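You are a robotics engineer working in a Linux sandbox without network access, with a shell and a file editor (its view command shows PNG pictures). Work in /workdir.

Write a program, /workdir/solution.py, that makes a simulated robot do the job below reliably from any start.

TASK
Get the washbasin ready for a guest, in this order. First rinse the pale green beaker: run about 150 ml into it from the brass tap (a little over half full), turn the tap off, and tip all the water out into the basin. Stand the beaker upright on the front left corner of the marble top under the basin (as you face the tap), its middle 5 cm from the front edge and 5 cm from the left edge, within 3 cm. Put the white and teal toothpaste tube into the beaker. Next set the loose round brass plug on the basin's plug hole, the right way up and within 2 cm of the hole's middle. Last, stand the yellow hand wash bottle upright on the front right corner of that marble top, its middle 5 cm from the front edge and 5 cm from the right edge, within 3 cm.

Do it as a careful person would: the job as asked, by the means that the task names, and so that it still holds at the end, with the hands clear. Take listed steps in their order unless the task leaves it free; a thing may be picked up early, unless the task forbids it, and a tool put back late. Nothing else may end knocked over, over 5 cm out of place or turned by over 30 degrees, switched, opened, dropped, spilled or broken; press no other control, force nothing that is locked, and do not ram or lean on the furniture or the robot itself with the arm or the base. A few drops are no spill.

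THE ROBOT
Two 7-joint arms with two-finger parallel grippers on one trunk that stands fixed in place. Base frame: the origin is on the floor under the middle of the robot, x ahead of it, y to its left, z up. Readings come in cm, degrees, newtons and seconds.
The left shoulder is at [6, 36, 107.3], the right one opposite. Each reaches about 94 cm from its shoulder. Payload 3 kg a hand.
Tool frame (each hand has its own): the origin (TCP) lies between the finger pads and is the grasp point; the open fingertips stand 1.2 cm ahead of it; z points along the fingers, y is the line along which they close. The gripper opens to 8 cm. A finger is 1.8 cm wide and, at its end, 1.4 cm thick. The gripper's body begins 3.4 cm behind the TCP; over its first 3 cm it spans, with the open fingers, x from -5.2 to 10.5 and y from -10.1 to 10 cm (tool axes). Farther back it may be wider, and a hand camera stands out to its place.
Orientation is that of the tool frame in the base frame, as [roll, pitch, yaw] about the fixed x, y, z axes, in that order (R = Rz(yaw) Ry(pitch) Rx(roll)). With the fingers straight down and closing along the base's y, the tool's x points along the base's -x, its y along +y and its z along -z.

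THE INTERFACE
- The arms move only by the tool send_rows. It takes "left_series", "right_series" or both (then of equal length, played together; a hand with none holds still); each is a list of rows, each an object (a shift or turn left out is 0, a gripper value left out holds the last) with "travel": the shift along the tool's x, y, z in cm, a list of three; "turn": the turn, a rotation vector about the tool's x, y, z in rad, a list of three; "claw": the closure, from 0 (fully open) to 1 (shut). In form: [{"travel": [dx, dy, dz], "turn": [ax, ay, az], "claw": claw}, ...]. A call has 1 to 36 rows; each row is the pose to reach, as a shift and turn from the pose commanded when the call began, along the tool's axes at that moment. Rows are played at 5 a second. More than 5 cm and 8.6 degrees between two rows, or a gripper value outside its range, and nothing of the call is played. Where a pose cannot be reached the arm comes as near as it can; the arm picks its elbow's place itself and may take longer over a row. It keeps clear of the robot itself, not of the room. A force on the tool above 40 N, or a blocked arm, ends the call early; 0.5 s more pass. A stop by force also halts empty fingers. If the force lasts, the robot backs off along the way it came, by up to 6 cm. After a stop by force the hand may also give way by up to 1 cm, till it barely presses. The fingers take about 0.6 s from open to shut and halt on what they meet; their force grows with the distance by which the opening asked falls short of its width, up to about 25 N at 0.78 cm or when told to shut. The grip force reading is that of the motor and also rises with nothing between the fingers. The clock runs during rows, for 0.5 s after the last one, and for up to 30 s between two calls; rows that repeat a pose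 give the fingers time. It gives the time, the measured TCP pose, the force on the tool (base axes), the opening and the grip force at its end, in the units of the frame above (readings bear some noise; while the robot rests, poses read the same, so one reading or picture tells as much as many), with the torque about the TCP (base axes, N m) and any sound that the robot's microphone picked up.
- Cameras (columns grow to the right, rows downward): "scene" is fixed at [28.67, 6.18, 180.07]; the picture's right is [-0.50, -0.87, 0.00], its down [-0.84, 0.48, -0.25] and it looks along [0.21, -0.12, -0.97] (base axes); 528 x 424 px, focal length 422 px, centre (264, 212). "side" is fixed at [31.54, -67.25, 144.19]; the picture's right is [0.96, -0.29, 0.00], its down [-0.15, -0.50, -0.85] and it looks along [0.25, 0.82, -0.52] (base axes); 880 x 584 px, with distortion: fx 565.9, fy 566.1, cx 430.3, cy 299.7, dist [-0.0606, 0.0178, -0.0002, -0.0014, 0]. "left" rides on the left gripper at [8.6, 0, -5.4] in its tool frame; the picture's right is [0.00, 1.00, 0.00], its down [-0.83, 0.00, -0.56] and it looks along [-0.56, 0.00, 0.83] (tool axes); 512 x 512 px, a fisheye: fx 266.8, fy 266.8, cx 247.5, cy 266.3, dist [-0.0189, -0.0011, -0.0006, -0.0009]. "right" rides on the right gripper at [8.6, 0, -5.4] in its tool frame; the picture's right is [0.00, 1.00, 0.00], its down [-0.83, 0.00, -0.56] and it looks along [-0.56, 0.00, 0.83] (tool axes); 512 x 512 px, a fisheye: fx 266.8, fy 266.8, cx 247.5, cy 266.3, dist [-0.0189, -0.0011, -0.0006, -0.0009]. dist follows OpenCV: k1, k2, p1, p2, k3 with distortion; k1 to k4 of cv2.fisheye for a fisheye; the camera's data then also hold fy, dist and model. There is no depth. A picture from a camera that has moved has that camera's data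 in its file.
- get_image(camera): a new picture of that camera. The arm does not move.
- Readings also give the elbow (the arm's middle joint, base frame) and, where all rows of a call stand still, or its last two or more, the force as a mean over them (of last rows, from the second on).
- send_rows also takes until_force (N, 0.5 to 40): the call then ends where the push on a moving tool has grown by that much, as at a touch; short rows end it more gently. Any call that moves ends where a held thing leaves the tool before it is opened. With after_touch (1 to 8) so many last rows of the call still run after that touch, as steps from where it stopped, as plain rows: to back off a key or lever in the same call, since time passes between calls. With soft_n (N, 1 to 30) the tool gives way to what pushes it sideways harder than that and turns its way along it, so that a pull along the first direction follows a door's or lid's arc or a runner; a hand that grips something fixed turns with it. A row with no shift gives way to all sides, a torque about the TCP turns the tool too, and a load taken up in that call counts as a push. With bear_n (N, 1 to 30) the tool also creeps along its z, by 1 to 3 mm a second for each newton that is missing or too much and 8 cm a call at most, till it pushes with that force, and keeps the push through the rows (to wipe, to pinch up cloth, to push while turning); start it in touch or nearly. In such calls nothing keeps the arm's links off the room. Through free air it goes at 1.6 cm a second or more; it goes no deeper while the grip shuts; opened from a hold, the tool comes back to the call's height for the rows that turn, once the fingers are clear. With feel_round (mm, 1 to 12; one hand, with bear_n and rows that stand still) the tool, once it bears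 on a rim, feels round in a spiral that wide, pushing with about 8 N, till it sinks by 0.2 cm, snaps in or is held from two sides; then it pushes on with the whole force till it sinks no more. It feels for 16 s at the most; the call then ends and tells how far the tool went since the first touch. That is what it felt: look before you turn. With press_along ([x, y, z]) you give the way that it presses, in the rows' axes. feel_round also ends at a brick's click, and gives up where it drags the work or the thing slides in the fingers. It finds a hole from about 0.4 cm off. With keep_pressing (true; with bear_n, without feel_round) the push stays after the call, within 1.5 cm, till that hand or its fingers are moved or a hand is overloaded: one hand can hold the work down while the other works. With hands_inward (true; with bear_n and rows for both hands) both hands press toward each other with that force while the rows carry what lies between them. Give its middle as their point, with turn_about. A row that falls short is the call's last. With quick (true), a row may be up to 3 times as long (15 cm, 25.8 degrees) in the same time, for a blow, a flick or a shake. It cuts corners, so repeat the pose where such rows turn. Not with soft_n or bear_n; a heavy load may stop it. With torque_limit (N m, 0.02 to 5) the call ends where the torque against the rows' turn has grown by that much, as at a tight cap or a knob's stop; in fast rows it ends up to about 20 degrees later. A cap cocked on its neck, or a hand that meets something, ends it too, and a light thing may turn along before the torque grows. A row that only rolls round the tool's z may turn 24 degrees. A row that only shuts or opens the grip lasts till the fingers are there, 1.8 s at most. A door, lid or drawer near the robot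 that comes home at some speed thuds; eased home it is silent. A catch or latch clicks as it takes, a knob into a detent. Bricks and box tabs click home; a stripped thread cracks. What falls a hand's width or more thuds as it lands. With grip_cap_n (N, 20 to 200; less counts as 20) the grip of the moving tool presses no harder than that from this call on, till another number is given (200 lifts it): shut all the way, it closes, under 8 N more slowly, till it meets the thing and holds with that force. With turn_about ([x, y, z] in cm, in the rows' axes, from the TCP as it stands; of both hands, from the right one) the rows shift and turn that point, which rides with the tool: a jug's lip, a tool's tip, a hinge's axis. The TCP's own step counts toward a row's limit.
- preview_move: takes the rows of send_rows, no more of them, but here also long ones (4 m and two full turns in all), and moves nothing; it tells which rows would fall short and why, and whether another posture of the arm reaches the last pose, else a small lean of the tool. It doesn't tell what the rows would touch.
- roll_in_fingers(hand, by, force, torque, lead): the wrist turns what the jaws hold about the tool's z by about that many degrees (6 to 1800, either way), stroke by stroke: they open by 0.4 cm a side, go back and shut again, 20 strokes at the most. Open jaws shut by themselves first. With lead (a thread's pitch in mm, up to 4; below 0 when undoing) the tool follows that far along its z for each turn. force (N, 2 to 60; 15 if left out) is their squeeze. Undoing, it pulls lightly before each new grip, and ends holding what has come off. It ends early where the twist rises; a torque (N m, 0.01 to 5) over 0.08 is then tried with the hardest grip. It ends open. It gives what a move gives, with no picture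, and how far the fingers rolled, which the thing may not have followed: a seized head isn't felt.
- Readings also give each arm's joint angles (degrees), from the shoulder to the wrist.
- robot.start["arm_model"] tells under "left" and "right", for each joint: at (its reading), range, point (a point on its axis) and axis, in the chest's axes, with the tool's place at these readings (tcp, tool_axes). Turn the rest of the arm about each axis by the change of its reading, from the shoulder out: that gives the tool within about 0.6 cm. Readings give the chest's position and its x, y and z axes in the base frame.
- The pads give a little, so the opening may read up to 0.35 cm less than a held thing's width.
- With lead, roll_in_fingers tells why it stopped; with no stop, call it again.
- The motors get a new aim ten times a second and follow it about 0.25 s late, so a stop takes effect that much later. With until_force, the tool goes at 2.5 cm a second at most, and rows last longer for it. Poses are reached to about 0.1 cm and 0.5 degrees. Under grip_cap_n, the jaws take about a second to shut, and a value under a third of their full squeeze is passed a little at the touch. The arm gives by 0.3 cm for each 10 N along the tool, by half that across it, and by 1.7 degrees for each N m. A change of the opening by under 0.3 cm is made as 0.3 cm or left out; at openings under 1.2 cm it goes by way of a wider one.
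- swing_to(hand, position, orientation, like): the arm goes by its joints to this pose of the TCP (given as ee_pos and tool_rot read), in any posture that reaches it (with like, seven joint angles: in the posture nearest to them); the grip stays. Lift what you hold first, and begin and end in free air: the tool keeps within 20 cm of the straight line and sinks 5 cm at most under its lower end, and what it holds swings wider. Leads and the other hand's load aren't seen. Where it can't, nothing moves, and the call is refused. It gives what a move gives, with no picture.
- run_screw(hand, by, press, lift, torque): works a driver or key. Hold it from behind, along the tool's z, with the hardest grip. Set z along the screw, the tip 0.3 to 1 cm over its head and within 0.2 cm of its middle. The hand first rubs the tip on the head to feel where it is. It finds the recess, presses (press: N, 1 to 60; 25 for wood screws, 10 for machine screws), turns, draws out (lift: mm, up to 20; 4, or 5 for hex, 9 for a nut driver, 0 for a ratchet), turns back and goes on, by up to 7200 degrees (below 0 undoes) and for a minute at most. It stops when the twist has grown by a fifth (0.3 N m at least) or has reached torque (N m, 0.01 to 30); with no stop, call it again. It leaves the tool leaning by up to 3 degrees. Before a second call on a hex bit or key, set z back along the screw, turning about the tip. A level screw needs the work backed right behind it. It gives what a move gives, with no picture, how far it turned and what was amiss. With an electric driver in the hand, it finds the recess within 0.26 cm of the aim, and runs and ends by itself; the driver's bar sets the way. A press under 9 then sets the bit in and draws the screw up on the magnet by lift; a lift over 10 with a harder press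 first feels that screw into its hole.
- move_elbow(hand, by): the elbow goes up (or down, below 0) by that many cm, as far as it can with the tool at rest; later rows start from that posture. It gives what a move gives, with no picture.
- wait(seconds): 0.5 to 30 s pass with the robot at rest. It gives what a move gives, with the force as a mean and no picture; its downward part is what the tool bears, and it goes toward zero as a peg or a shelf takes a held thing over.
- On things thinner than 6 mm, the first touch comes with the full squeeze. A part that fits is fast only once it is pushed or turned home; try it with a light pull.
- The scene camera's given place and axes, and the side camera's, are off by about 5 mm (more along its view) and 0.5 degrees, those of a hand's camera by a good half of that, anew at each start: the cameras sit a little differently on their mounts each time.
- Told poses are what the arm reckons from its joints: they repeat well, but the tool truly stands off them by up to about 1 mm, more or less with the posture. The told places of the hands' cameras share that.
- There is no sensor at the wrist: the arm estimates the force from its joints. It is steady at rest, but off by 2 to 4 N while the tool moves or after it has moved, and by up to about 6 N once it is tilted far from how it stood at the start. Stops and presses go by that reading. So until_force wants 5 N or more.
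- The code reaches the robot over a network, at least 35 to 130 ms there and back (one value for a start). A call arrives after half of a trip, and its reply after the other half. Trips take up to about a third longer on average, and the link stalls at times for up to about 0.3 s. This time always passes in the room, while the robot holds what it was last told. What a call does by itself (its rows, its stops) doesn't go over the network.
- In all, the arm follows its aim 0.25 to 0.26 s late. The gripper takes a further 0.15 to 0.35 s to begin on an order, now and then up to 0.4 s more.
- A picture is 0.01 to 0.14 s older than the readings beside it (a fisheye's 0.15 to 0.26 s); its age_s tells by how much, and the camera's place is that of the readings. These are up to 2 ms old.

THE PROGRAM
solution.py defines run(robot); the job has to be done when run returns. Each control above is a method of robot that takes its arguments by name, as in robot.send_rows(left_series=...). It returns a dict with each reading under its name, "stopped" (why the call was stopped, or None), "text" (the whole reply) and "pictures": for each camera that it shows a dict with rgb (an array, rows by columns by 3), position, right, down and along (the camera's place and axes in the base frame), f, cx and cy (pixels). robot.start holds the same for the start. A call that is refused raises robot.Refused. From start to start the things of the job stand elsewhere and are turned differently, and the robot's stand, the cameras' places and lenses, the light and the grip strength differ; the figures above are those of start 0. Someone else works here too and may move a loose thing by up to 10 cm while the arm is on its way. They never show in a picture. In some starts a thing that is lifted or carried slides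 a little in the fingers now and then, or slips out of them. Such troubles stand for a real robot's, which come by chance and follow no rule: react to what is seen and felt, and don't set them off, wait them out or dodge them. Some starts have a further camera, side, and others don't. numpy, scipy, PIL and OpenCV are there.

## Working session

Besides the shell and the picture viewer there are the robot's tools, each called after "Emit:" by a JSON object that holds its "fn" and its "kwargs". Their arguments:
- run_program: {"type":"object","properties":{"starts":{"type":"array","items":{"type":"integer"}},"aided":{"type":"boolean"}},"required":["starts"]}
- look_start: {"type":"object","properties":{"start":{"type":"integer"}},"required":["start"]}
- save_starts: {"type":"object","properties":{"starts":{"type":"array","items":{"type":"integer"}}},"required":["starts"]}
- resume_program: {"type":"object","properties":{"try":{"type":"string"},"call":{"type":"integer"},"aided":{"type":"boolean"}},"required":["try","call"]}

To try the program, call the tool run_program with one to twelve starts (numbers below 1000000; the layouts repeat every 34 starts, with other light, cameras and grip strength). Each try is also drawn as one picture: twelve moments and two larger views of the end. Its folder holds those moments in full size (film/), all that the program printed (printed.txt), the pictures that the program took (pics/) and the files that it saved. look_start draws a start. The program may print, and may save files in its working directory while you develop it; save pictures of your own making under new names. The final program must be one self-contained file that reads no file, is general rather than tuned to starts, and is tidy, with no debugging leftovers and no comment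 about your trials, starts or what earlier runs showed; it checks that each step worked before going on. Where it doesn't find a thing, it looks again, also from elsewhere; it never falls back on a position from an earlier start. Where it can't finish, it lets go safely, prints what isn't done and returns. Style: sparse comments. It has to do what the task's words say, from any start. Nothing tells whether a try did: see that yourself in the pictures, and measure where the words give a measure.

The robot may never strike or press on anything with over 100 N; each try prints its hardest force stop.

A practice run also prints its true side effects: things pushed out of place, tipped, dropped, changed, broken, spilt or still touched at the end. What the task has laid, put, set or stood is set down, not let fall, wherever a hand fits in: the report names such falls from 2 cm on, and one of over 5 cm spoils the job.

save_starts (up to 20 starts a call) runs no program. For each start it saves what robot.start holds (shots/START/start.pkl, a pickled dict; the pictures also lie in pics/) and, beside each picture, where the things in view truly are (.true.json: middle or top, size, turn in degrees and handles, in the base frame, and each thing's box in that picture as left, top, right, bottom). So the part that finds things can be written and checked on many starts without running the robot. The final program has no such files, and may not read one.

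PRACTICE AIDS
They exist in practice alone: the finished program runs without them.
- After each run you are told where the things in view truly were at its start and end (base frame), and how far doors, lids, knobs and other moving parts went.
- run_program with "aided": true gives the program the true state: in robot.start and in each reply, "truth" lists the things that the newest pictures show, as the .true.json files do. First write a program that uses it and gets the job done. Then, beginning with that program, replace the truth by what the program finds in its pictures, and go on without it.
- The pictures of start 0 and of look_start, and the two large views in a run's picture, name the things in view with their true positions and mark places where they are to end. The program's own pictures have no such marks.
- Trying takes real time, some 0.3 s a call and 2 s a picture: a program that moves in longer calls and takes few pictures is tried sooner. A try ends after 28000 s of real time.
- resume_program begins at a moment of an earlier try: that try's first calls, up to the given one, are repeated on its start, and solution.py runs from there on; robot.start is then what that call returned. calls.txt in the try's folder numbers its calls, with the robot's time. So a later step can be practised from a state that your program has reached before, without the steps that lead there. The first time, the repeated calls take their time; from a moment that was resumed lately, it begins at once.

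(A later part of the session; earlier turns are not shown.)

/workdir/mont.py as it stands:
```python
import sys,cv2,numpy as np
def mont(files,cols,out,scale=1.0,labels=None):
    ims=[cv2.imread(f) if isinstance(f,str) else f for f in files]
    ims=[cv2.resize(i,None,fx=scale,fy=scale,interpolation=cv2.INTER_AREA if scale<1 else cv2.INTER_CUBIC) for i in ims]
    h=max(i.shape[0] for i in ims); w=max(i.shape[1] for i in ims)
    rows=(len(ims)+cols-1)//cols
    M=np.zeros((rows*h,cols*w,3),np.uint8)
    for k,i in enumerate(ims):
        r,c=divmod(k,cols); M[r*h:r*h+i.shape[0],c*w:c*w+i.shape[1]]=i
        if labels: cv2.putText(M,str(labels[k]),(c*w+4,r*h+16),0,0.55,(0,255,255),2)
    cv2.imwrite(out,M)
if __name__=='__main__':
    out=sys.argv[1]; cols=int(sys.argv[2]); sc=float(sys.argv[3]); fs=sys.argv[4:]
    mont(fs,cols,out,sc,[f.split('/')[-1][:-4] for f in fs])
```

```bash
cd /workdir && cat src/c_eyes.py
```

```text
def circle(radius, height, count=48):
    t = np.linspace(0, 2 * np.pi, count + 1)
    P = np.stack([radius * np.cos(t), radius * np.sin(t), height + 0 * t], -1)
    return np.stack([P[:-1], P[1:]], 1)


def pieces(a, b, pitch=1.5):
    P = np.linspace(a, b, int(np.linalg.norm(np.subtract(b, a)) / pitch) + 2)
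    return np.stack([P[:-1], P[1:]], 1)


class Body:
    """A surface through rings of height, half width, half thickness and the paint up to the next ring."""

    def __init__(self, rings, around=24):
        bands = [pieces(a[:3], b[:3])[:, 0] for a, b in zip(rings, rings[1:])]
        z, a, b = np.vstack(bands + [rings[-1][:3]]).T[:, :, None]
        t = np.linspace(0, 2 * np.pi, around, endpoint=False)
        V = np.stack([a * np.cos(t), b * np.sin(t), z + 0 * t], -1)
        W = np.roll(V, -1, 1)
        self.middles = (V[1:] + V[:-1] + W[1:] + W[:-1]).reshape(-1, 3) / 4
        self.normals = np.cross(W[1:] - V[:-1], V[1:] - W[:-1]).reshape(-1, 3) / 2
        self.paints = np.repeat([ring[3] for ring in rings[:-1]], [len(band) * around for band in bands])
        face = np.arange(len(self.paints)).reshape(-1, around)
        self.edges = np.concatenate([np.stack([V, W], 2)[1:-1], np.stack([V[:-1], V[1:]], 2)]).reshape(-1, 2, 3)
        neighbours = np.stack([face[:-1], face[1:]], 2), np.stack([face, np.roll(face, 1, 1)], 2)
        self.sides = np.concatenate(neighbours).reshape(-1, 2)
        a, b = self.sides.T
        self.convex = ((self.middles[b] - self.middles[a]) * self.normals[a]).sum(1) < 1e-9
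        self.drawn = (self.paints[a] == '') != (self.paints[b] == '')

    def facing(self, eyes):
        """The faces' areas as seen from some places; below zero where they are turned away."""
        return (eyes @ self.normals.T - (self.middles * self.normals).sum(1)) / cdist(eyes, self.middles)

    def outline(self, facing):
        a, b = (facing > 0)[:, self.sides.T].transpose(1, 0, 2)
        return np.nonzero((a != b) & self.convex | a & b & self.drawn)


# Each paint's weight, the share of its area that shows it, and its ranges of redness, greenness and brightness.
PAINTS = {
    'gold': (1.0, 0.8, (0.07, 9), (0.2, 9), (-9, 9)),
    'yellow': (0.7, 0.9, (0.02, 0.14), (0.08, 0.32), (-0.6, 9)),
    'green': (0.8, 0.7, (-0.17, 0.03), (0.05, 0.3), (-9, 9)),
    'teal': (0.8, 0.3, (-9, -0.12), (0.08, 9), (-9, 9)),
    'seam': (0.6, 0.7, (-9, -0.12), (0.08, 9), (-9, 9)),
    'white': (0.2, 0.9, (-0.1, 0.07), (-0.07, 0.08), (-0.25, 9)),
    'black': (0.5, 1.0, (-9, 9), (-0.2, 0.12), (-9, -0.55)),
}
BODIES = {
    'beaker': Body([(0, 0, 0, 'green'), (0, 2.9, 2.9, 'green'), (0.3, 3.2, 3.2, 'green'), (8.73, 3.58, 3.58, ''),
                    (8.73, 3.3, 3.3, 'green'), (8.73, 0, 0, '')]),
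    'tube': Body([(0, 0, 0, ''), (0, 1.55, 1.55, ''), (1.8, 1.5, 1.5, ''), (2.1, 1.78, 1.78, 'teal'),
                  (3.3, 1.85, 1.85, 'teal'), (4.5, 1.95, 1.8, 'white'), (6, 2.05, 1.7, 'white'),
                  (9, 2.35, 1.25, 'white'), (14, 2.7, 0.25, 'white'), (15.9, 2.8, 0.06, 'seam'),
                  (16.5, 2.8, 0.05, ''), (16.5, 0, 0, '')]),
    'plug': Body([(0, 0, 0, ''), (0, 2.05, 2.05, ''), (0.7, 2.2, 2.2, ''), (0.78, 2.63, 2.63, 'gold'),
                  (1.08, 2.6, 2.6, 'gold'), (1.3, 0.5, 0.5, 'gold'), (2.4, 0.5, 0.5, 'gold'),
                  (2.45, 0.82, 0.82, 'gold'), (2.95, 0.78, 0.78, 'gold'), (2.95, 0, 0, '')]),
    'bottle': Body([(0, 0, 0, 'yellow'), (0, 2.0, 2.0, 'yellow'), (0.35, 2.34, 2.34, 'yellow'),
                    (12, 2.33, 2.33, 'yellow'), (13.2, 1.9, 1.9, 'yellow'), (14.3, 1.0, 1.0, 'yellow'),
                    (15.7, 1.0, 1.0, 'black'), (15.7, 1.22, 1.22, 'black'), (17, 1.2, 1.2, 'black'), (17, 0, 0, '')]),
    'lever': Body([(-7.9, 0, 0, 'gold'), (-7.9, 0.57, 0.57, 'gold'), (-2, 0.57, 0.57, '')]),
}
BASIN = Body([(80.8, 16.9, 16.9, ''), (84, 17.35, 17.35, ''), (90.75, 17.72, 17.72, ''), (91.1, 17.56, 17.56, ''),
              (91.26, 17.2, 17.2, ''), (91.26, 0, 0, '')], 72)
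DRAIN = circle(3.06, HOLE_Z + 0.1, 20)
SPOUT_SPOTS = np.vstack([pieces(a, b, 1)[:, 0] for a, b in zip(SPOUT, SPOUT[1:])] + [SPOUT[-1]])
# The outline of an open finger's dark pad as the hand's camera sees it, in the tool frame.
PAD = np.array([(0.9, 4.86, 1.0), (0.9, 3.8, 0.98), (0.5, 3.77, 0.82), (-0.3, 3.8, 0.79), (-0.5, 3.88, 0.35),
                (-0.5, 3.81, -0.65), (-0.5, 4.6, -0.68), (0.9, 4.84, -0.47)])


def furniture_edges(eye):
    """Pieces of the washbasin's outlines that show from a place."""
    basin = BASIN.edges[BASIN.outline(BASIN.facing(eye[None]))[1]]
    edges = [basin[basin[:, :, 2].min(1) > 82], DRAIN]
    for a, b, outside in (((FRONT_X, RIGHT_Y), (FRONT_X, LEFT_Y), eye[0] < FRONT_X),
                          ((FRONT_X, RIGHT_Y), (WALL_X - 3, RIGHT_Y), eye[1] < RIGHT_Y),
                          ((FRONT_X, LEFT_Y), (WALL_X - 3, LEFT_Y), eye[1] > LEFT_Y)):
        edges.append(pieces((*a, TOP_Z - 1.1 * outside), (*b, TOP_Z - 1.1 * outside)))
    for a, b in zip(SPOUT, SPOUT[1:]):
        side = unit(np.cross(b - a, eye - a)) * 1.07
        edges += [pieces(a + s, b + s) for s in (side, -side)]
    return np.concatenate(edges)


def behind_wall(P, eye, inner, outer, gloom):
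    """Whether an upright vessel, its mouth at the origin and dark from some depth on, hides points from an eye."""
    sight = eye - P
    below = np.clip(-P[..., 2] / np.maximum(sight[..., 2], 1e-6), 0, 1)
    level, start = sight[..., :2], P[..., :2]
    nearest = np.clip(-(start * level).sum(-1) / ((level ** 2).sum(-1) + 1e-9), 0, below)
    here, least, last = (np.linalg.norm(start + t[..., None] * level, axis=-1) for t in (0 * below, nearest, below))
    sunk = (last > inner) | (P[..., 2] < -gloom)
    return (below > 0) & np.where(here < inner, sunk, least < np.minimum(here, outer) - 0.15)


def normals(ends):
    """Middles, unit normals and lengths of pieces of line in a picture."""
    along = ends[..., 1, :] - ends[..., 0, :]
    length = np.sqrt(np.einsum('...i,...i', along, along)) + 1e-9
    return ends.mean(-2), along[..., ::-1] * [1, -1] / length[..., None], length


def sample(image, uv):
    points = np.clip(uv, -9, 4000).reshape(-1, 2).astype(np.float32)
    padded = np.resize(points, (len(points) // 1024 + 1, 1024, 2))
    values = cv2.remap(image, padded, None, cv2.INTER_LINEAR)
    return values.reshape(-1, *image.shape[2:])[:len(points)].reshape(*uv.shape[:-1], *image.shape[2:])


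def softened(errors):
    return np.sign(errors) * np.sqrt(np.log1p(errors ** 2))


@dataclass
class Match:
    """A fitted pose, the evidence for it and how much of the thing shows, both summed over the pictures."""
    thing: Thing
    evidence: float
    seen: float

    def beats(self, least, share):
        return self.evidence > max(least, share * self.seen)


class View:
    """A picture with its camera's geometry and the colours and edges read off it."""

    def __init__(self, eyes, camera, picture):
        self.eyes, self.camera, self.lens = eyes, camera, picture
        self.axes = np.array([picture['right'], picture['down'], picture['along']], float)
        self.place = np.array(picture['position'], float)
        self.rgb = cv2.GaussianBlur(np.asarray(picture['rgb'], np.float32), (0, 0), 0.7)
        r, g, b = np.log(self.rgb + 12).transpose(2, 0, 1)
        self.light, self.chroma = (r + g + b) / 3, cv2.GaussianBlur(np.dstack([r - g, g - b]), (0, 0), 0.7)
        self.tool = next((arm.base_pose for arm in eyes.arms if arm.name == camera), None)
        self.robot = [arm.fingers() if arm.name == camera else arm.body(arm.q) for arm in eyes.arms]
        self.usual_light = np.median(self.light[40:-100, 100:-100])
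        self.structures = {}

    def pixels(self, C):
        """Pixels of points in the camera's axes."""
        lens, (x, y, z) = self.lens, np.moveaxis(C, -1, 0)
        k = lens.get('dist')
        if lens.get('model') == 'fisheye':
            r = np.sqrt(x * x + y * y) + 1e-9
            t = np.minimum(np.arctan2(r, z), 1.5)
            t2 = t * t
            gain = t * (1 + t2 * (k[0] + t2 * (k[1] + t2 * (k[2] + t2 * k[3])))) / r
            a, b = x * gain, y * gain
        else:
            a, b = x / np.maximum(z, 1e-3), y / np.maximum(z, 1e-3)
            if k is not None:
                r2 = np.minimum(a * a + b * b, 1.5)
                gain = 1 + r2 * (k[0] + r2 * (k[1] + r2 * k[4]))
                a, b = (a * gain + 2 * k[2] * a * b + k[3] * (r2 + 2 * a * a),
                        b * gain + 2 * k[3] * a * b + k[2] * (r2 + 2 * b * b))
        return np.stack([lens['cx'] + lens['f'] * a, lens['cy'] + lens.get('fy', lens['f']) * b], -1)

    def project_base(self, P, mount=None):
        mount = self.eyes.mounts[self.camera] if mount is None else mount
        axes = self.axes.T @ Rotation.from_rotvec(mount[3:]).as_matrix()
        return self.pixels((P - self.place - mount[:3] @ self.axes) @ axes)

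    def project(self, P):
        return self.project_base(self.eyes.world.to_base(P))

    @property
    def eye(self):
        return self.eyes.world.from_base(self.place + self.eyes.mounts[self.camera][:3] @ self.axes)

    def sight(self, things=(), spheres=()):
        """A test for which points show past the robot, the basin, some things and some spheres."""
        eye, depth = self.eye, np.full(self.light.shape, 999, np.float32)
        if self.tool:
            rows, columns = np.indices(depth.shape)
            a, b = (columns - self.lens['cx']) / self.lens['f'], (rows - self.lens['cy']) / self.lens['f']
            depth[(np.hypot(a, b) > 1.0) | (b > 0.66 - 0.23 * a ** 2)] = 0
        vessels, covers = [(RIM_Z * Z, 16.5, 17.5, 20)], []
        for thing in things:
            if thing.name == 'beaker' and thing.lean < 10:
                vessels.append((thing.at(thing.height), 3.3, 3.7, 3.7))
            else:
                covers.append((np.linalg.norm(thing.at(thing.height / 2) - eye), self.project(thing.skin())))
        for centres, radii in (*self.robot, *spheres):
            for centre, radius in zip(centres, radii):
                ray = centre - self.place
                if ray @ self.axes[2] > radius:
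                    across = unit(np.cross(ray, self.axes[1]))
                    rim = centre + radius * circle(1.05, 0, 12)[:, 0] @ [across, unit(np.cross(ray, across)), Z]
                    covers.append((np.linalg.norm(ray) - radius, self.project_base(rim)))
        for distance, outline in covers:
            hull = cv2.convexHull(np.clip(outline, -9999, 9999).astype(np.int32))
            depth[(cv2.fillConvexPoly(np.zeros(depth.shape, np.uint8), hull, 1) > 0) & (depth > distance)] = distance
        depth = cv2.erode(depth, np.ones((3, 3)), borderValue=0)

        def shows(P, uv):
            walled = np.any([behind_wall(P - mouth, eye - mouth, *size) for mouth, *size in vessels], axis=0)
            return (sample(depth, uv) > np.linalg.norm(P - eye, axis=-1)) & ~walled
        return shows

    def contrast(self, uv, normal, blur=1):
        """From 0 to 1: how clearly an edge runs across a direction at some pixels."""
        if blur not in self.structures:
            tones = np.dstack([self.light, self.chroma * np.float32([1.5, 1.2])])
            tones = cv2.GaussianBlur(tones, (0, 0), blur) if blur > 1 else tones
            gx, gy = (cv2.Sobel(tones, cv2.CV_32F, *order, scale=np.hypot(blur, 1) / 8) for order in ((1, 0), (0, 1)))
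            xx, xy, yy = (gx * gx).sum(2), (gx * gy).sum(2), (gy * gy).sum(2)
            peak = cv2.dilate(np.sqrt(xx + yy), np.ones((2 * blur + 3,) * 2)) + 0.025
            self.structures[blur] = np.dstack([xx, xy, yy]) / peak[..., None] ** 2
        xx, xy, yy = np.moveaxis(sample(self.structures[blur], uv), -1, 0)
        a, b = normal[..., 0], normal[..., 1]
        across = np.maximum(xx * a * a + 2 * xy * a * b + yy * b * b, 0)
        return np.maximum(np.sqrt(across) - np.sqrt(np.maximum(xx + yy - across, 0)), 0)

    def paint(self, name, uv):
        """From 0 to 1: how much some pixels look like a paint."""
        red, yellow = np.moveaxis(sample(self.chroma, uv) - self.eyes.casts[self.camera], -1, 0)
        tones = red, yellow - red, sample(self.light, uv) - self.usual_light
        return np.min([np.clip(0.5 + np.minimum(tone - low, high - tone) / blur, 0, 1)
                       for tone, (low, high), blur in zip(tones, PAINTS[name][2:], (0.05, 0.07, 0.4))], axis=0)

    def likeness(self, body, p, R, shows, step):
        """For poses of a body that are a step apart: the evidence for each, and the share of it that shows."""
        facing = body.facing(apply(R.transpose(0, 2, 1), self.eye - p))
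        blur = 2 ** int(np.clip(np.log2(step * self.lens['f'] / np.linalg.norm(self.eye - p.mean(0))), 0, 3))
        pose, edge = body.outline(facing)
        ends = p[pose, None] + body.edges[edge] @ R[pose].transpose(0, 2, 1)
        uv, normal, length = normals(self.project(ends))
        share = length / np.bincount(pose, length)[pose]
        parts = [(1.0, 1.0, pose, share, shows(ends.mean(1), uv), self.contrast(uv, normal, blur))]
        for paint in set(body.paints) & set(PAINTS):
            pose, face = np.nonzero((facing > 0) & (body.paints == paint))
            P = p[pose] + apply(R[pose], body.middles[face])
            uv = self.project(P)
            size, least = facing[pose, face], np.linalg.norm(body.normals[body.paints == paint], axis=1).sum() / 5
            share = size / np.maximum(np.bincount(pose, size), least)[pose]
            parts.append((*PAINTS[paint][:2], pose, share, shows(P, uv), self.paint(paint, uv)))
        totals = 0
        for weight, cover, pose, share, shown, match in parts:
            seen, agreed = (np.bincount(pose, share * shown * value, len(p)) for value in (1, match / cover))
            totals += weight * np.array([np.minimum(agreed, seen) - 0.25 * seen, seen])
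        return totals / sum(part[0] for part in parts)


class Eyes:
    def __init__(self, world, left, right):
        self.world, self.arms = world, (left, right)
        self.mounts = {camera: np.zeros(6) for camera in world.robot.start['pictures']}
        self.casts = {camera: np.zeros(2) for camera in self.mounts}
        self.first = []

    def snap(self, camera):
        time.sleep(0.3)
        return View(self, camera, self.world.call('get_image', camera=camera)['pictures'][camera])

    def overview(self):
        return [self.snap(camera) for camera in self.mounts if camera not in ('left', 'right')]

    def locate(self):
        """Find the basin by its rim and brass drain, then the way the washbasin faces by its outlines."""
        world = self.world
        views = self.first = [View(self, camera, picture) for camera, picture in world.robot.start['pictures'].items()]
        places = np.mgrid[35:95:0.75, -40:50:0.75, 0:1].reshape(3, -1).T
        scene = next(view for view in views if view.camera == 'scene')
        uv, normal, _ = normals(scene.project_base(places[:, None, None] + circle(RIM_R - 0.2, RIM_Z, 32)))
        gold = scene.paint('gold', scene.project_base(places[:, None] + circle(2.2, HOLE_Z, 8)[:, 0]))
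        world.origin = places[np.argmax(scene.contrast(uv, normal, 2).mean(1) + 0.3 * gold.mean(1))]
        sights, scores = [view.sight() for view in views], {}
        for yaw in range(-90, 91, 2):
            world.axes, scores[yaw] = rotd(Z, yaw), 0
            for view, shows in zip(views, sights):
                edges = furniture_edges(view.eye)
                uv, normal, _ = normals(view.project(edges))
                spout = view.paint('gold', view.project(np.linspace(SPOUT[0], SPOUT[1], 20)))
                scores[yaw] += (view.contrast(uv, normal, 4) - 0.2) @ shows(edges.mean(1), uv) + spout.sum()
        world.axes = rotd(Z, max(scores, key=scores.get))
        return self.align(views, [10, 6, 3])

    def pads(self, views):
        """For each hand's camera, the middles of the open fingers' pads and the pixels where they show."""
        found = []
        for arm in self.arms:
            own = [view for view in views if view.camera == arm.name]
            light = np.log(np.mean([view.rgb.mean(2) for view in own], axis=0) + 12)
            for side in (-1, 1):
                P = own[0].tool[0] + PAD * [1, side, 1] @ own[0].tool[1].T
                outline = own[0].project_base(P, np.zeros(6))
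                left, top = outline.min(0).astype(int) - 4
                eighths = np.round((outline - [left, top]) * 8).astype(np.int32)
                inside = cv2.fillPoly(np.zeros((70, 60), np.float32), [eighths], 1, cv2.LINE_8, 3)
                template = cv2.Laplacian(cv2.GaussianBlur(inside, (0, 0), 1.5), cv2.CV_32F)
                match = cv2.matchTemplate(light[top - 24:top + 94, left - 24:left + 84], template, cv2.TM_CCORR)
                shift = np.array(cv2.minMaxLoc(match)[3]) - 24
                found.append((own[0], P, outline.mean(0) + shift))
        return found

    def align(self, views, reaches):
        """Fit the vanity's place and the cameras' small mounting errors to the edges in some pictures."""
        world, cameras = self.world, list(self.mounts)
        looseness = [1 if camera in ('left', 'right') else 1.8 for camera in cameras]
        spread = np.outer(looseness, [0.2, 0.2, 0.4, 0.004, 0.004, 0.004]).ravel()
        pads, sights = self.pads(views), [view.sight() for view in views]
        for reach in reaches:
            matches, steps = [], np.arange(-reach, reach + 0.1, 0.25)
            for view, shows in zip(views, sights):
                edges = furniture_edges(view.eye)
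                P, (uv, normal, _) = edges.mean(1), normals(view.project(edges))
                contrast = view.contrast(uv[:, None] + steps[:, None] * normal[:, None], normal[:, None])
                best = np.argmax(contrast * np.exp(-0.5 * (steps / reach) ** 2), axis=1)
                weight = np.minimum(contrast[np.arange(len(best)), best] / 0.6, 1) * (np.abs(steps[best]) < reach)
                matches.append([view] + [a[shows(P, uv)] for a in (P, uv + steps[best, None] * normal, normal, weight)])

            def misfit(x):
                mounts = dict(zip(cameras, (x[3:] * spread).reshape(-1, 6)))
                at, turn = np.r_[x[:2], 0], rotd(Z, x[2])
                errors = [weight * ((view.project_base(at + P @ turn.T, mounts[view.camera]) - uv) * normal).sum(1)
                          for view, P, uv, normal, weight in matches]
                shifts = [view.project_base(P, mounts[view.camera]).mean(0) - uv for view, P, uv in pads]
                return np.r_[0.5 * softened(np.concatenate(errors) / max(0.6, reach / 4)),
                             3 * softened(np.concatenate(shifts) / max(2, reach)), x[3:]]

            start = np.r_[world.origin[:2], bearing(world.axes[:, 0]), np.ravel(list(self.mounts.values())) / spread]
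            x = least_squares(misfit, start, max_nfev=8).x
            world.origin, world.axes = np.r_[x[:2], 0], rotd(Z, x[2])
            self.mounts.update(zip(cameras, (x[3:] * spread).reshape(-1, 6)))
        return np.mean(np.concatenate([weight * (np.abs(((view.project(P) - uv) * normal).sum(1)) < 1)
                                       for view, P, uv, normal, weight in matches]))

    def calibrate(self, views):
        """Measure the vanity and the cameras from closer by; the basin and the marble tell each colour cast."""
        views = self.first + views
        quality = self.align(views, [8, 5, 3, 2])
        rings = (8, 79.3), (12, 80.2), (16, 85), (17.5, 87), (20.5, TOP_Z)
        white = np.concatenate([circle(*ring)[:, 0] for ring in rings])
        for camera in self.casts:
            tints = [np.zeros((1, 2))]
            for view in views:
                if view.camera == camera:
                    uv = view.project(white)
                    tints.append(sample(view.chroma, uv)[view.sight()(white, uv) & (sample(view.rgb, uv).max(1) < 235)])
            self.casts[camera] = np.median(np.concatenate(tints), axis=0)
        return quality

    def fit(self, views, guess, freedom, x=None, pivot=0.0, stiffness=0.0, possible=None):
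        """The likeliest pose of a thing among shifts and turns (x) of a guess about a height on its axis."""
        others = [thing for name, thing in {**self.world.things, **self.held()}.items() if name != guess.name]
        spout = self.world.to_base(SPOUT_SPOTS), np.full(len(SPOUT_SPOTS), 1.2)
        sights, rng = [view.sight(others, [spout]) for view in views], np.random.default_rng(0)
        if x is None:
            x = np.linspace(0, 1, 300)[:, None] * rng.normal(size=(300, len(freedom))) @ freedom
        for step in (0.8, 0.6, 0.45, 0.3, 0.2, 0.14, 0.1, 0.07, 0.05, 0.03):
            R = Rotation.from_rotvec(x[:, 3:]).as_matrix() @ guess.R
            p = guess.at(pivot) + x[:, :3] - pivot * R[:, :, 2]
            evidence, seen = sum(view.likeness(BODIES[guess.name], p, R, shows, step)
                                 for view, shows in zip(views, sights))
            if possible:
                evidence[~possible(p)] = -1
            best = np.argsort(stiffness * ((x @ np.linalg.pinv(freedom)) ** 2).sum(1) - evidence)[:12]
            x = np.vstack([x[best], np.repeat(x[best], 10, 0) + step * rng.normal(size=(120, len(freedom))) @ freedom])
        return Match(Thing(guess.name, p[best[0]], R[best[0]]), evidence[best[0]], seen[best[0]])

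    def held(self):
        return {arm.hold.name: arm.load for arm in self.arms if arm.hold}

    def on_top(self, views, name):
        """The likeliest upright pose of a thing anywhere on the marble top."""
        guess = Thing(name, TOP_Z * Z)

        def possible(p):
            beside_basin = np.hypot(p[:, 0], p[:, 1]) > (17 if name == 'plug' else 16.5 + guess.radius / 2)
            return beside_basin & (top_distance(p) < 0.3) & (p[:, 0] < WALL_X - 1)

        x = np.mgrid[FRONT_X:WALL_X:0.9, RIGHT_Y:LEFT_Y:0.9, 0:1, 0:1, 0:1, 0:1].reshape(6, -1).T
        x = x[possible(guess.p + x[:, :3])]
        x[:, 5] = np.random.default_rng(0).uniform(-1.6, 1.6, len(x))
        return self.fit(views, guess, np.eye(6)[[0, 1, 5]], x, possible=possible)

    def in_beaker(self, views):
        """The likeliest pose of the tube standing or leaning in the beaker."""
        x = np.random.default_rng(0).uniform(-1, 1, (1500, 6)) * [1.2, 1.2, 0, 0.2, 0.2, 1.6]
        guess = Thing('tube', self.world.things['beaker'].at(BEAKER_FLOOR))
        return self.fit(views, guess, np.diag([1, 1, 0, 0.15, 0.15, 1])[[0, 1, 3, 4, 5]], x, 6, 0.003)

    def hole_is_covered(self, views):
        """The open drain is much darker inside than its brass ring; only the hands' cameras show that well."""
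        parts = [np.concatenate([circle(r, HOLE_Z, 16)[:, 0] for r in radii]) for radii in ((1.2, 1.6, 2), (2.75,))]
        shades = []
        for view in views:
            shows = view.sight()
            if view.tool and all(shows(P, view.project(P)).mean() > 0.8 for P in parts):
                shades.append(np.subtract(*(np.median(sample(view.light, view.project(P))) for P in parts)))
        return bool(shades) and np.median(shades) > -0.25

    def in_bowl(self, views):
        """The likeliest pose of the plug, the right way up, on the floor of the bowl."""
        covered = self.hole_is_covered(views)
        x = np.mgrid[-12:12:0.8, -12:12:0.8, 0:1, 0:1, 0:1, 0:1].reshape(6, -1).T
        reach = np.hypot(x[:, 0], x[:, 1])
        x[:, 2] = np.interp(reach, *BASIN_PROFILE[:6:-1].T) - HOLE_Z
        x = x[reach < 2 if covered else reach > 6]
        match = self.fit(views, Thing('plug', HOLE_Z * Z), np.diag([1, 1, 0.05, 0.03, 0.03, 0])[:5], x)
        if not covered and np.hypot(*match.thing.p[:2]) < 4:
            match.evidence = 0
        return match

    def anywhere(self, views, name):
        matches = [self.on_top(views, name)]
        if name == 'tube' and 'beaker' in self.world.things:
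            matches.append(self.in_beaker(views))
        if name == 'plug':
            matches.append(self.in_bowl(views))
        return max(matches, key=lambda match: match.evidence)

    def search(self, views):
        """Add to the known things those that some pictures show clearly."""
        for name in ('beaker', 'bottle', 'plug', 'tube'):
            if name not in self.world.things:
                match = self.anywhere(views, name)
                if match.beats(0.3, 0.2):
                    self.world.things[name] = match.thing

    def confirm(self, arm, name, within):
        """Look at a thing from where a hand is; it counts as lost unless it shows near its known place."""
        views, known = [self.snap(arm.name)], self.world.forget(name)
        if known.p[2] < TOP_Z + 0.3:
            match = self.fit(views, known, np.diag([1, 1, 0, 0, 0, 0.25])[[0, 1, 5]], stiffness=0.06)
        else:
            match = self.in_beaker(views) if name == 'tube' else self.in_bowl(views)
        elsewhere = self.on_top(views, name)
        if elsewhere.evidence > match.evidence + 0.1:
            match = elsewhere
        if not match.beats(0.11, 0.2) or offset(match.thing, known) > within:
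            raise Trouble(f'the {name} is not where it was')
        self.world.things[name] = match.thing
        return match.thing

    def in_hand(self, arm):
        """Notice a held thing's sliding and turning between the pads; the tube, seen edge on, tells little."""
        (p, R), views = arm.pose, [self.snap(arm.name)]
        axes = np.array([Z, np.cross(R[:, 1], Z), R[:, 1]])
        freedom = block_diag(axes * [[1], [0.5], [0.2]], axes * [[0.03], [0.03], [0.1]])
        thing, pivot = arm.load, -arm.hold.p @ arm.hold.R[:, 2]
        best = self.fit(views, thing, 0.15 * freedom, pivot=pivot, stiffness=0.015)
        for scale in (1, 2.5):
            match = self.fit(views, thing, scale * freedom, pivot=pivot, stiffness=0.015)
            if match.evidence > best.evidence + (0.12 if thing.name == 'tube' else 0.05):
                best, arm.hold = match, match.thing.seen_from(p, R)
            if best.beats(0.1, 0.3):
                break

    def lever(self, arm):
        """How far the lever hangs from where it was expected."""
        match = self.fit([self.snap(arm.name)], Thing('lever', LEVER_PIVOT), np.eye(6)[:3] * 0.4, stiffness=0.03)
        if not match.beats(0.2, 0.2):
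            raise Trouble('the lever does not show')
        return match.thing.p - LEVER_PIVOT
```

View /workdir/runs/034_start235/film.png

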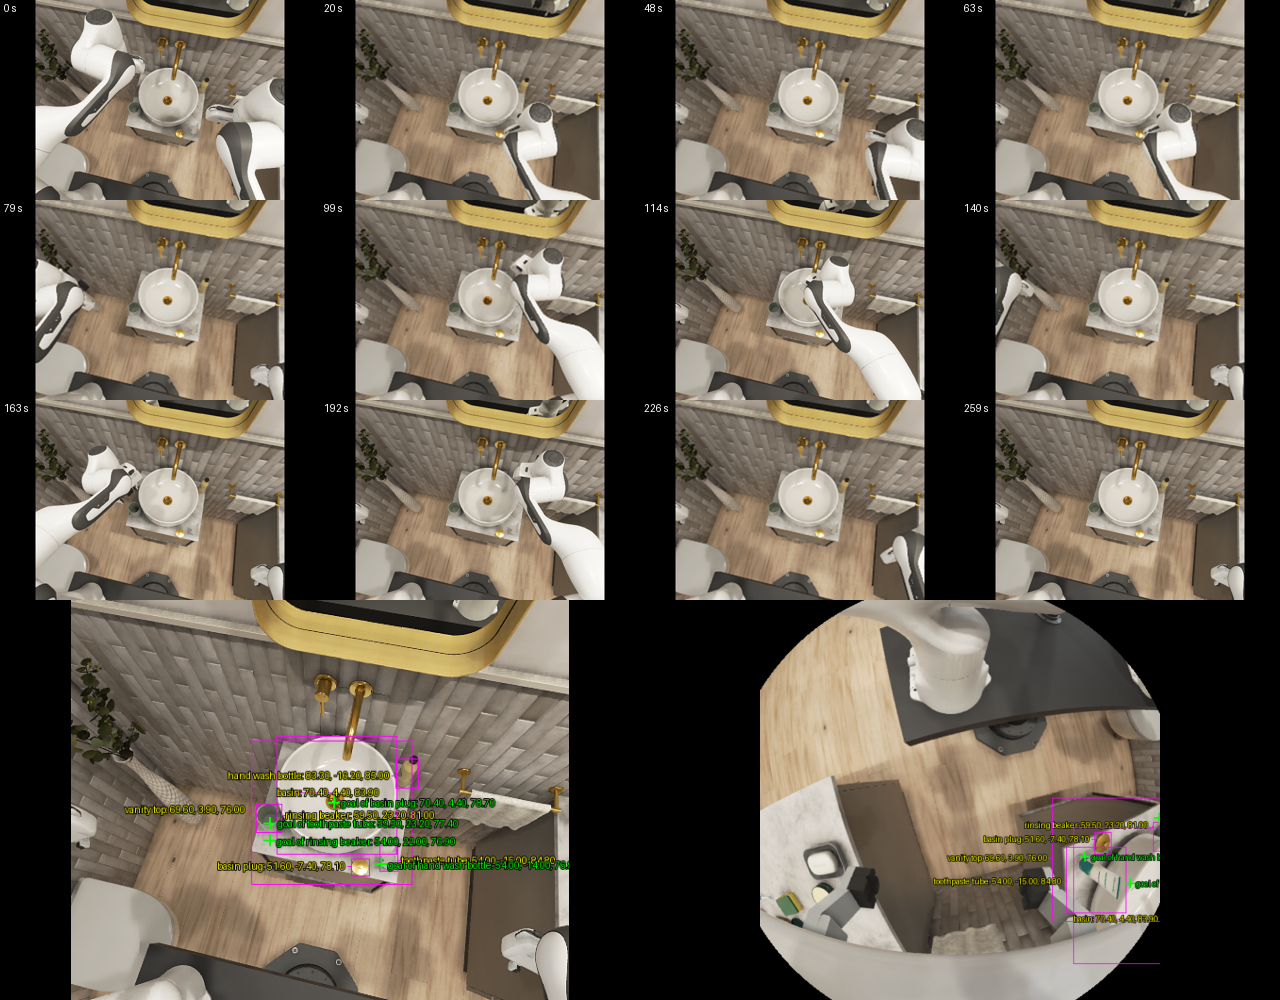

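```bash
cd /workdir && cat src/e_job.py | sed -n 1,170p; cat src/x_debug.py; cat build.sh; cat t15.py; cat ev.py
```

```text
WATER_ML = 150
ML_PER_N = 1000 / 9.81
EASY_PLAN = 10
MOST_ATTEMPTS, MOST_FAILURES = 24, 6
SIGHTS = [(-5, -20.5, 80), (-16, 10, 80), (-8, 19.5, 80), (9, -20.5, 80), (0, 0, 84), (-19.5, 0, 80), (9, 19.5, 80)]


class Job:
    def __init__(self, robot):
        self.world = World(robot)
        self.left, self.right = Arm('left', self.world), Arm('right', self.world)
        self.left.other, self.right.other = self.right, self.left
        self.eyes = Eyes(self.world, self.left, self.right)
        self.things = self.world.things
        self.water = 0.0
        self.surveyed = self.rinsed = self.over = False
        self.lever_plans = None

    def park(self, arm):
        """Fold an arm away from the washbasin and from the other arm."""
        if arm.rest is None:
            postures = np.radians([(a, b, 0, d, 0, 95, 0)
                                   for a in range(-120, 121, 15) for b in (-35, -50) for d in (130, 145, 158)])
            spots = arm.body(postures)[0]
            apart = np.linalg.norm(self.world.from_base(spots)[..., :2] - (-10, 0), axis=-1).min(1)
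            aside = (spots[..., 1] * np.sign(arm.kin.shoulder[1])).min(1)
            arm.rest = postures[np.argmin(2 * shortfall(arm.margin(postures), 2, 10) - np.minimum(apart, 48) / 6
                                          - np.minimum(aside, 25) / 8 + np.abs(postures - arm.q)[:, :2].sum(1) / 2)]
        if np.abs(arm.rest - arm.q).max() > 0.3:
            arm.travel(arm.rest)

    def choose(self, stages, arms, easy=EASY_PLAN):
        """The first arm that has an easy plan, else the one with the best; the other arm is parked."""
        offers = []
        for arm in arms:
            self.park(arm.other)
            try:
                offers.append((arm, arm.plan(stages, anywhere=True)))
            except Trouble:
                continue
            if offers[-1][1].cost < easy:
                break
        if not offers:
            raise Trouble('no arm finds a free way')
        return min(offers, key=lambda offer: offer[1].cost)

    def look_at(self, place, arms, used):
        arm, plan = self.choose([vantages(np.array(place, float), used)], arms)
        arm.travel(plan.first)
        used.append(arm.pose[1] @ unit([0.25, 0, -1]))
        return self.eyes.snap(arm.name)

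    def survey(self):
        """Find the washbasin, then measure it and the hands' cameras from closer by."""
        self.eyes.locate()
        self.park(self.left)
        self.park(self.right)
        views, used = self.eyes.overview(), []
        for place, arm in zip(SIGHTS, (self.right, self.right, self.left)):
            views.append(self.look_at(place, [arm, arm.other], used))
        self.eyes.calibrate(views)
        self.surveyed = True
        self.eyes.search(views)

    def find_missing(self):
        """Look from one place after another until every loose thing is found."""
        views, used = [], []
        likely = [place for name, place in self.world.last_places.items() if name not in self.things]
        for place in likely * 2 + SIGHTS * 2:
            if len(self.things) == len(SHAPES):
                return
            arms = [self.right, self.left] if place[1] < 15 else [self.left, self.right]
            views = views[-3:] + [self.look_at(place, arms, used), self.eyes.snap('scene')]
            self.eyes.search(views)
        if len(self.things) < len(SHAPES):
            self.over = True
            raise Trouble('not found: ' + ', '.join(set(SHAPES) - set(self.things)))

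    def pick(self, name, grips, stages, arms):
        """Take a thing, looking at it again from close by before the fingers go in."""
        for arm in arms:
            if arm.hold and arm.hold.name == name:
                return arm
        thing = self.things[name]
        arm, plan = self.choose([grasps(thing, grips)] + stages, arms)
        arm.open(OPENING[name])
        arm.approach = plan.first
        try:
            arm.travel(arm.approach)
        except Halted:
            arm.shunned.append(arm.approach)
            raise
        path = plan.paths[0]
        for force in (10, 7):
            seen = self.eyes.confirm(arm, name, 1.5)
            shift = seen.at(path.hold.height) - thing.at(path.hold.height)
            try:
                path = arm.plan([closing_in(path, [(p + shift, R) for p, R in path.poses[1:]], seen)] + stages).paths[0]
                arm.follow(path.poses[:1], speed=2.5, until_force=force)
            except Trouble:
                arm.shunned.append(arm.approach)
                raise
            thing = seen
        arm.shut(HELD_GAP[name][1])
        arm.hold = thing.pinched_by(*arm.pose)
        self.check_load(arm)
        return arm

    def check_grip(self, arm):
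        """Tell from the opening whether the thing is still held, and where the fingers are on the tapering tube."""
        hold = arm.hold
        if not HELD_GAP[hold.name][0] < arm.gap < HELD_GAP[hold.name][1]:
            self.world.forget(hold.name)
            arm.hold = None
            raise Trouble(f'the {hold.name} is not in the fingers')
        if hold.name == 'tube':
            slide = TUBE_TIP - arm.gap / TUBE_TAPER + hold.p @ hold.R[:, 2]
            arm.hold = Thing('tube', hold.at(-slide), hold.R)

    def check_load(self, arm):
        self.check_grip(arm)
        self.eyes.in_hand(arm)
        self.check_grip(arm)

    def convey(self, arm, path, poses, speed):
        """Follow poses of a path, making good after each leg what the load is felt to have slid."""
        for p, R in poses:
            for _ in range(2):
                hold = arm.hold
                arm.follow([(p + R @ (path.hold.p - hold.p), R)], speed=speed)
                self.check_grip(arm)
                if offset(hold, arm.hold) < 0.3:
                    break

    def carry(self, arm, stages, count):
        """Play the first stages of a plan, checking the grip and planning anew after each."""
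        for i in range(count):
            path, speed = arm.plan(stages[i:]).paths[0], 4 if stages[i] is raising else 7
            self.convey(arm, path, path.poses[:-1], speed)
            if offset(path.hold, arm.hold) > 1 and top_distance(arm.load.p - 5 * Z) < -2:
                self.regrip(arm, path.hold)
            self.convey(arm, path, path.poses[-1:], speed)
            self.check_load(arm)

    def regrip(self, arm, hold):
        """Stand a load that has slid on the top just under it, and take it again as it was held at first."""
        foot, R = flat(arm.load.p) + TOP_Z * Z, arm.pose[1]
        self.lower(arm, foot, R)
        width = HELD_GAP[hold.name][1]
        arm.open(width + 0.4)
        self.things[hold.name], arm.hold = hold.carried_to(*holding(hold, foot, R)), None
        arm.follow([holding(hold, foot, R)], speed=2.5, until_force=7)
        arm.shut(width)
        arm.hold = hold
        self.check_load(arm)

    def moved_vessel(self, arm, name):
        """How far the vessel under the held thing has moved; if it is gone, the thing is put back."""
        known = self.things[name]
        try:
            return self.eyes.confirm(arm, name, 1.5).p - known.p
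        except Trouble:
            self.things[name] = known
            self.start_afresh()
            raise

    def lower(self, arm, goal, R):
        """Lower the held thing until it stands at a goal."""


import pickle as _pickle, time as _time, traceback as _tb
np.set_printoptions(precision=2, suppress=True, linewidth=200)
_LOG, _PICS = [], []
_call0 = World.call
def _call(self, control, **k):
    q0 = {h: self.readings[h + '_joint angles'] for h in ('left', 'right')}
    import sys
    f = sys._getframe(1); chain = []
    while f and len(chain) < 9:
        if f.f_code.co_name not in ('rows', 'follow', 'move', 'swing', 'hop', '<genexpr>', 'attempt', 'advance', '_conf', '_in', '_lev', '_call', 'run', '<module>', '<listcomp>') and 'solution' in f.f_code.co_filename: chain.append(f.f_code.co_name)
        f = f.f_back
    try: r = _call0(self, control, **k)
    except Refusal as e:
        print('  REFUSED', np.round(k.get('like', 0)), str(e)[:400].replace('\n', ' ')); raise
    _LOG.append((control, k, q0, {a: b for a, b in r.items() if a not in ('pictures', 'truth')}))
    if control == 'get_image':
        _PICS.append((len(_LOG), k['camera'], r['pictures'][k['camera']], r.get('truth'), dict((a, b) for a, b in self.readings.items() if a not in ('pictures', 'truth', 'text', 'arm_model')), chain))
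    elif control != 'wait':
        h = k.get('hand') or ('left' if 'left_series' in k else 'right')
        e = '' if control != 'swing_to' else 'dq %.1f' % np.abs(np.array(k['like']) - r[h + '_joint angles']).max()
        extra = [l for l in r['text'].split('\n') if l.split(':')[0] not in r]
        print(f"#{len(_LOG)} {r['time_s']:.1f} {'<'.join(chain[:3])} {h[0]}", self.from_base(np.array(r[h + '_ee_pos'])).round(1), 'q', np.round(r[h + '_joint angles']).astype(int), 'F', r[h + '_contact_force'], 'gap', r[h + '_finger_gap'], r[h + '_gripper_force'], e, (r['stopped'] or '')[:90], extra or '', r.get('sound', ''))
    return r
World.call = _call
_plan0 = Arm.plan
def _plan(self, stages, anywhere=False):
    t = _time.time()
    try: p = _plan0(self, stages, anywhere)
    except Trouble: print('  plan failed', self.name, round(_time.time() - t, 1)); raise
    print('  plan', self.name, 'cost %.2f' % p.cost, 't %.1f' % (_time.time() - t), [(round(bearing(np.cross(x.poses[-1][1][:, 1], Z))), round(np.degrees(np.arccos(np.clip(-x.poses[-1][1][2, 2],-1,1)))), round(float(x.cost), 1)) for x in p.paths])
    return p
Arm.plan = _plan
_NAME = {'beaker': 'rinsing beaker', 'tube': 'toothpaste tube', 'plug': 'basin plug', 'bottle': 'hand wash bottle'}
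def _err(world, thing):
    t = _PICS[-1][3] if _PICS else None
    t = {x['name']: x for x in (t['things'] if isinstance(t, dict) else t or [])}.get(_NAME[thing.name])
    s = '%s lean %.0f' % (thing.p.round(1), thing.lean)
    if not t: return s, 0
    d = thing.at({'bottle': 8.4}.get(thing.name, thing.height / 2)) - world.from_base(np.array(t['centre']))
    return s + ' err %s true tilt %s' % (d.round(1), t['tilt']), np.linalg.norm(d)
def _m(m): return 'ev%.2f s%.2f' % (m.evidence, m.seen)
if hasattr(Eyes, 'fit'):
    _fit0, _any0, _conf0, _in0, _cal0, _lev0 = Eyes.fit, Eyes.anywhere, Eyes.confirm, Eyes.in_hand, Eyes.calibrate, Eyes.lever
    def _fit(self, views, guess, *a, **k):
        m = _fit0(self, views, guess, *a, **k); _FITS.append(m); return m
    _FITS = []
    def _any(self, views, name):
        m = _any0(self, views, name); print('   any', name, len(views), _m(m), _err(self.world, m.thing)[0]); return m
    def _conf(self, arm, name, *a):
        try: t = _conf0(self, arm, name, *a)
        finally: print('   confirm', name, _m(_FITS[-2]), _err(self.world, _FITS[-2].thing)[0], '| top', _m(_FITS[-1]), _FITS[-1].thing.p.round(1), 'pic', len(_PICS) - 1)
        s, e = _err(self.world, t)
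        if e > (1.3 if name == 'tube' and t.p[2] > 77 else 0.7): print('OFF', name, s)
        return t
    def _in(self, arm):
        h = arm.hold; _in0(self, arm); s, e = _err(self.world, arm.load)
        print('HELD_OFF' if e > 1 else 'SLID' if offset(h, arm.hold) > 1.1 else '   held', h.name, s, '%.1f' % offset(h, arm.hold), _m(_FITS[-2]), _m(_FITS[-1]), 'pic', len(_PICS) - 1)
    def _cal(self, views):
        print('   calibrated', _cal0(self, views), self.world.origin, bearing(self.world.axes[:, 0]))
    def _lev(self, arm):
        s = _lev0(self, arm); print('   lever', s); return s
    Eyes.fit, Eyes.anywhere, Eyes.confirm, Eyes.in_hand, Eyes.calibrate, Eyes.lever = _fit, _any, _conf, _in, _cal, _lev
_fill0 = Job.fill
def _fill(self):
    try: _fill0(self)
    finally: print('   filled', self.water)
Job.fill = _fill
_run0 = run
def run(robot):
    import io, contextlib
    s = robot.start
    if 'mock' in type(robot).__dict__: return _run0(robot)
    for c, p in s['pictures'].items(): _PICS.append((0, c, p, s.get('truth'), dict((a, b) for a, b in s.items() if a not in ('pictures', 'truth', 'text')), []))
    buf = io.StringIO()
    with contextlib.redirect_stdout(buf):
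        try: _run0(robot)
        except Exception as e:
            print('EXC', repr(e)[:150]); print(_tb.format_exc().replace('\n', '\n    '))
            r = robot.get_image(camera='scene'); _PICS.append((len(_LOG), 'scene', r['pictures']['scene'], r.get('truth'), {}, ['end']))
    open('log.txt', 'w').write(buf.getvalue())
    print(' | '.join(l.replace('Trouble: ','').replace('the ','').replace(' arm stopped','').replace('stopped in ','').replace(' (right hand)','').replace(' (left hand)','')[:48] for l in buf.getvalue().split('\n') if l[:1].isalpha() and not l.startswith(('pour', 'Traceback')))[-420:])
    _pickle.dump((_LOG, _PICS), open('xlog.pkl', 'wb'))
#!/bin/bash
# build.sh aided|debug|final
cd /workdir/src
case $1 in
aided) cat a_model.py b_arm.py c_world.py x_aided.py d_task.py e_job.py x_debug.py;;
debug) cat a_model.py b_arm.py c_world.py c_eyes.py d_task.py e_job.py x_debug.py;;
final) cat a_model.py b_arm.py c_world.py c_eyes.py d_task.py e_job.py;;
esac > ${2:-/workdir/solution.py}
from ev import *
def err(t,u):
    return np.r_[(t.p-u.p)[:2],(S.bearing(t.R[:,0])-S.bearing(u.R[:,0])+90)%180-90 if t.name=='tube' else 0]
ORDER=['beaker','tube','plug','bottle']
def target(r,v):
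    # the thing nearest to the tool
    T={n:r.true_thing(v.truth,n) for n in NAME}; T={n:t for n,t in T.items() if t}
    p=r.w.from_base(v.tool[0]); R=r.w.axes.T@v.tool[1]
    return min(T,key=lambda n:S.segment_distance(T[n].at(T[n].height*.85),p,p+11*R[:,2])),T

def fmt(m): return 'ev%.2f s%.2f q%.2f'%(m.evidence,m.seen,m.evidence/(m.seen+1e-9))
def middle(r,v,n):
    t=v.truth.get(NAME[n]); return (r.w.from_base(np.array(t['centre'])),t['tilt']) if t else (np.full(3,np.nan),np.nan)
HALF={'beaker':4.4,'tube':8.25,'plug':1.5,'bottle':8.4}
# offline replay of recorded pictures through the perception
import sys,os,importlib.util,time,pickle,glob
os.environ['OMP_NUM_THREADS']='1'; os.environ['OPENBLAS_NUM_THREADS']='1'
import numpy as np,cv2
cv2.setNumThreads(1)
from data import *
np.set_printoptions(precision=2,suppress=True,linewidth=200)
src=''.join(open('src/'+f).read() for f in ('a_model.py','b_arm.py','c_world.py',os.environ.get('EYES','c_eyes.py'),'d_task.py','e_job.py'))
fn='/tmp/ev_solution_%d.py'%os.getpid(); open(fn,'w').write(src)
spec=importlib.util.spec_from_file_location('S',fn); S=importlib.util.module_from_spec(spec); sys.modules['S']=S; spec.loader.exec_module(S)
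class Rob:
    class Refused(Exception): pass
class Rec:
    "a recorded run"
    def __init__(s,d):
        s.name=d; s.P=pics(d); s.n=int(d.split('start')[1])
        rob=Rob(); rob.start=dict(s.P[0][4]); rob.start['pictures']={c:p for n,c,p,t,r,ch in s.P if n==0}
        s.job=S.Job(rob); s.w=s.job.world; s.e=s.job.eyes
        st,T,o,y=load(s.n%34); s.o=o; s.yaw=np.degrees(y); s.Rv=S.rot(S.Z,y); s.T0=T
    def true_frame(s): s.w.origin=s.o.copy(); s.w.axes=s.Rv.copy()
    def view(s,i):
        n,c,p,t,r,ch=s.P[i]; s.w.readings.update(r); v=S.View(s.e,c,p); v.truth=tdict(t); v.chain=ch; v.no=n; v.readings=r; return v
    def idx(s,f): return [i for i,x in enumerate(s.P) if f(x[0],x[1],x[5])]
    def true_thing(s,T,name):
        t=T.get(NAME[name])
        if not t: return None
        c=s.w.from_base(np.array(t['centre'])); c[2]-={'beaker':4.4,'tube':8.25,'plug':1.5,'bottle':8.4}[name]
        return S.Thing(name,c,s.w.axes.T@S.rotd(S.Z,t['yaw']))
    def frame_error(s): return np.r_[(s.w.origin-s.o)[:2],S.wrap(S.bearing(s.w.axes[:,0])-s.yaw)]
def overlay(v,edges,scale=2,col=(0,0,255),im=None):
    if im is None:
        im=bgr(v.lens).copy(); im[v.free==0]//=2; im=cv2.resize(im,None,fx=scale,fy=scale,interpolation=cv2.INTER_CUBIC)
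    for u in v.project(np.asarray(edges).reshape(-1,2,3).mean(1)):
        if np.abs(u).max()<3000: cv2.circle(im,tuple(int(x) for x in ((u+.5)*scale-.5)*16),14,col,-1,cv2.LINE_AA,4)
    return im
RUNS=[os.path.basename(d) for d in sorted(glob.glob(os.environ.get('RUNS','runs/01[56]_*')),key=lambda d:int(d.split('start')[1]))]
def calibrated(d,fresh=False):
    r=Rec(d); fn='/tmp/cal_%s.pkl'%d
    if fresh or not os.path.exists(fn):
        r.e.locate(); r.quality=r.e.calibrate([r.view(i) for i in r.idx(lambda n,c,ch:'survey' in ch and n>0)])
        pickle.dump((r.w.origin,r.w.axes,r.e.mounts,r.e.casts),open(fn,'wb'))
    r.w.origin,r.w.axes,r.e.mounts,r.e.casts=pickle.load(open(fn,'rb'))
    return r
def outline(v,t):
    b=S.BODIES[t.name]; return t.p+b.edges[b.outline(b.facing(((v.eye-t.p)@t.R)[None]))[1]]@t.R.T
def crop(v,things,size=400,cols=((0,255,0),(0,0,255),(255,0,0)),label='',pad=12):
    "zoom on the first thing; green = first, red = second"
    uv=v.project(outline(v,things[0]).reshape(-1,3)); c=(uv.min(0)+uv.max(0))/2; half=(uv.max(0)-uv.min(0)).max()/2+pad; k=size/2/half
    M=np.array([[k,0,size/2-k*c[0]],[0,k,size/2-k*c[1]]]); im=cv2.warpAffine(bgr(v.lens),M,(size,size),flags=cv2.INTER_CUBIC)
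    for t,col in zip(things,cols):
        for u in v.project(outline(v,t).mean(1)): 
            u=M[:,:2]@u+M[:,2]
            if np.abs(u).max()<3000: cv2.circle(im,tuple(int(x) for x in u*16),24,col,-1,cv2.LINE_AA,4)
    cv2.putText(im,label,(4,size-6),0,.5,(0,255,255),1); return im
```

```bash
cd /workdir && P=runs/034_start235/pics; python3 mont.py v/a.png 3 0.9 $P/007_scene.png $P/011_right.png $P/015_right.png $P/032_right.png $P/037_right.png $P/008_side.png; cat data.py | head -40; ./build.sh debug
```

```text
import pickle,glob,numpy as np,cv2
from geo import *
from mont import mont
def pics(d):
    L,P=pickle.load(open(f'runs/{d}/xlog.pkl','rb')); return P
def bgr(p): return np.ascontiguousarray(p['rgb'][:,:,::-1])
NAME={'beaker': 'rinsing beaker', 'tube': 'toothpaste tube', 'plug': 'basin plug', 'bottle': 'hand wash bottle'}
def tdict(t):
    return {x['name']:x for x in (t['things'] if isinstance(t,dict) else t or [])}
```

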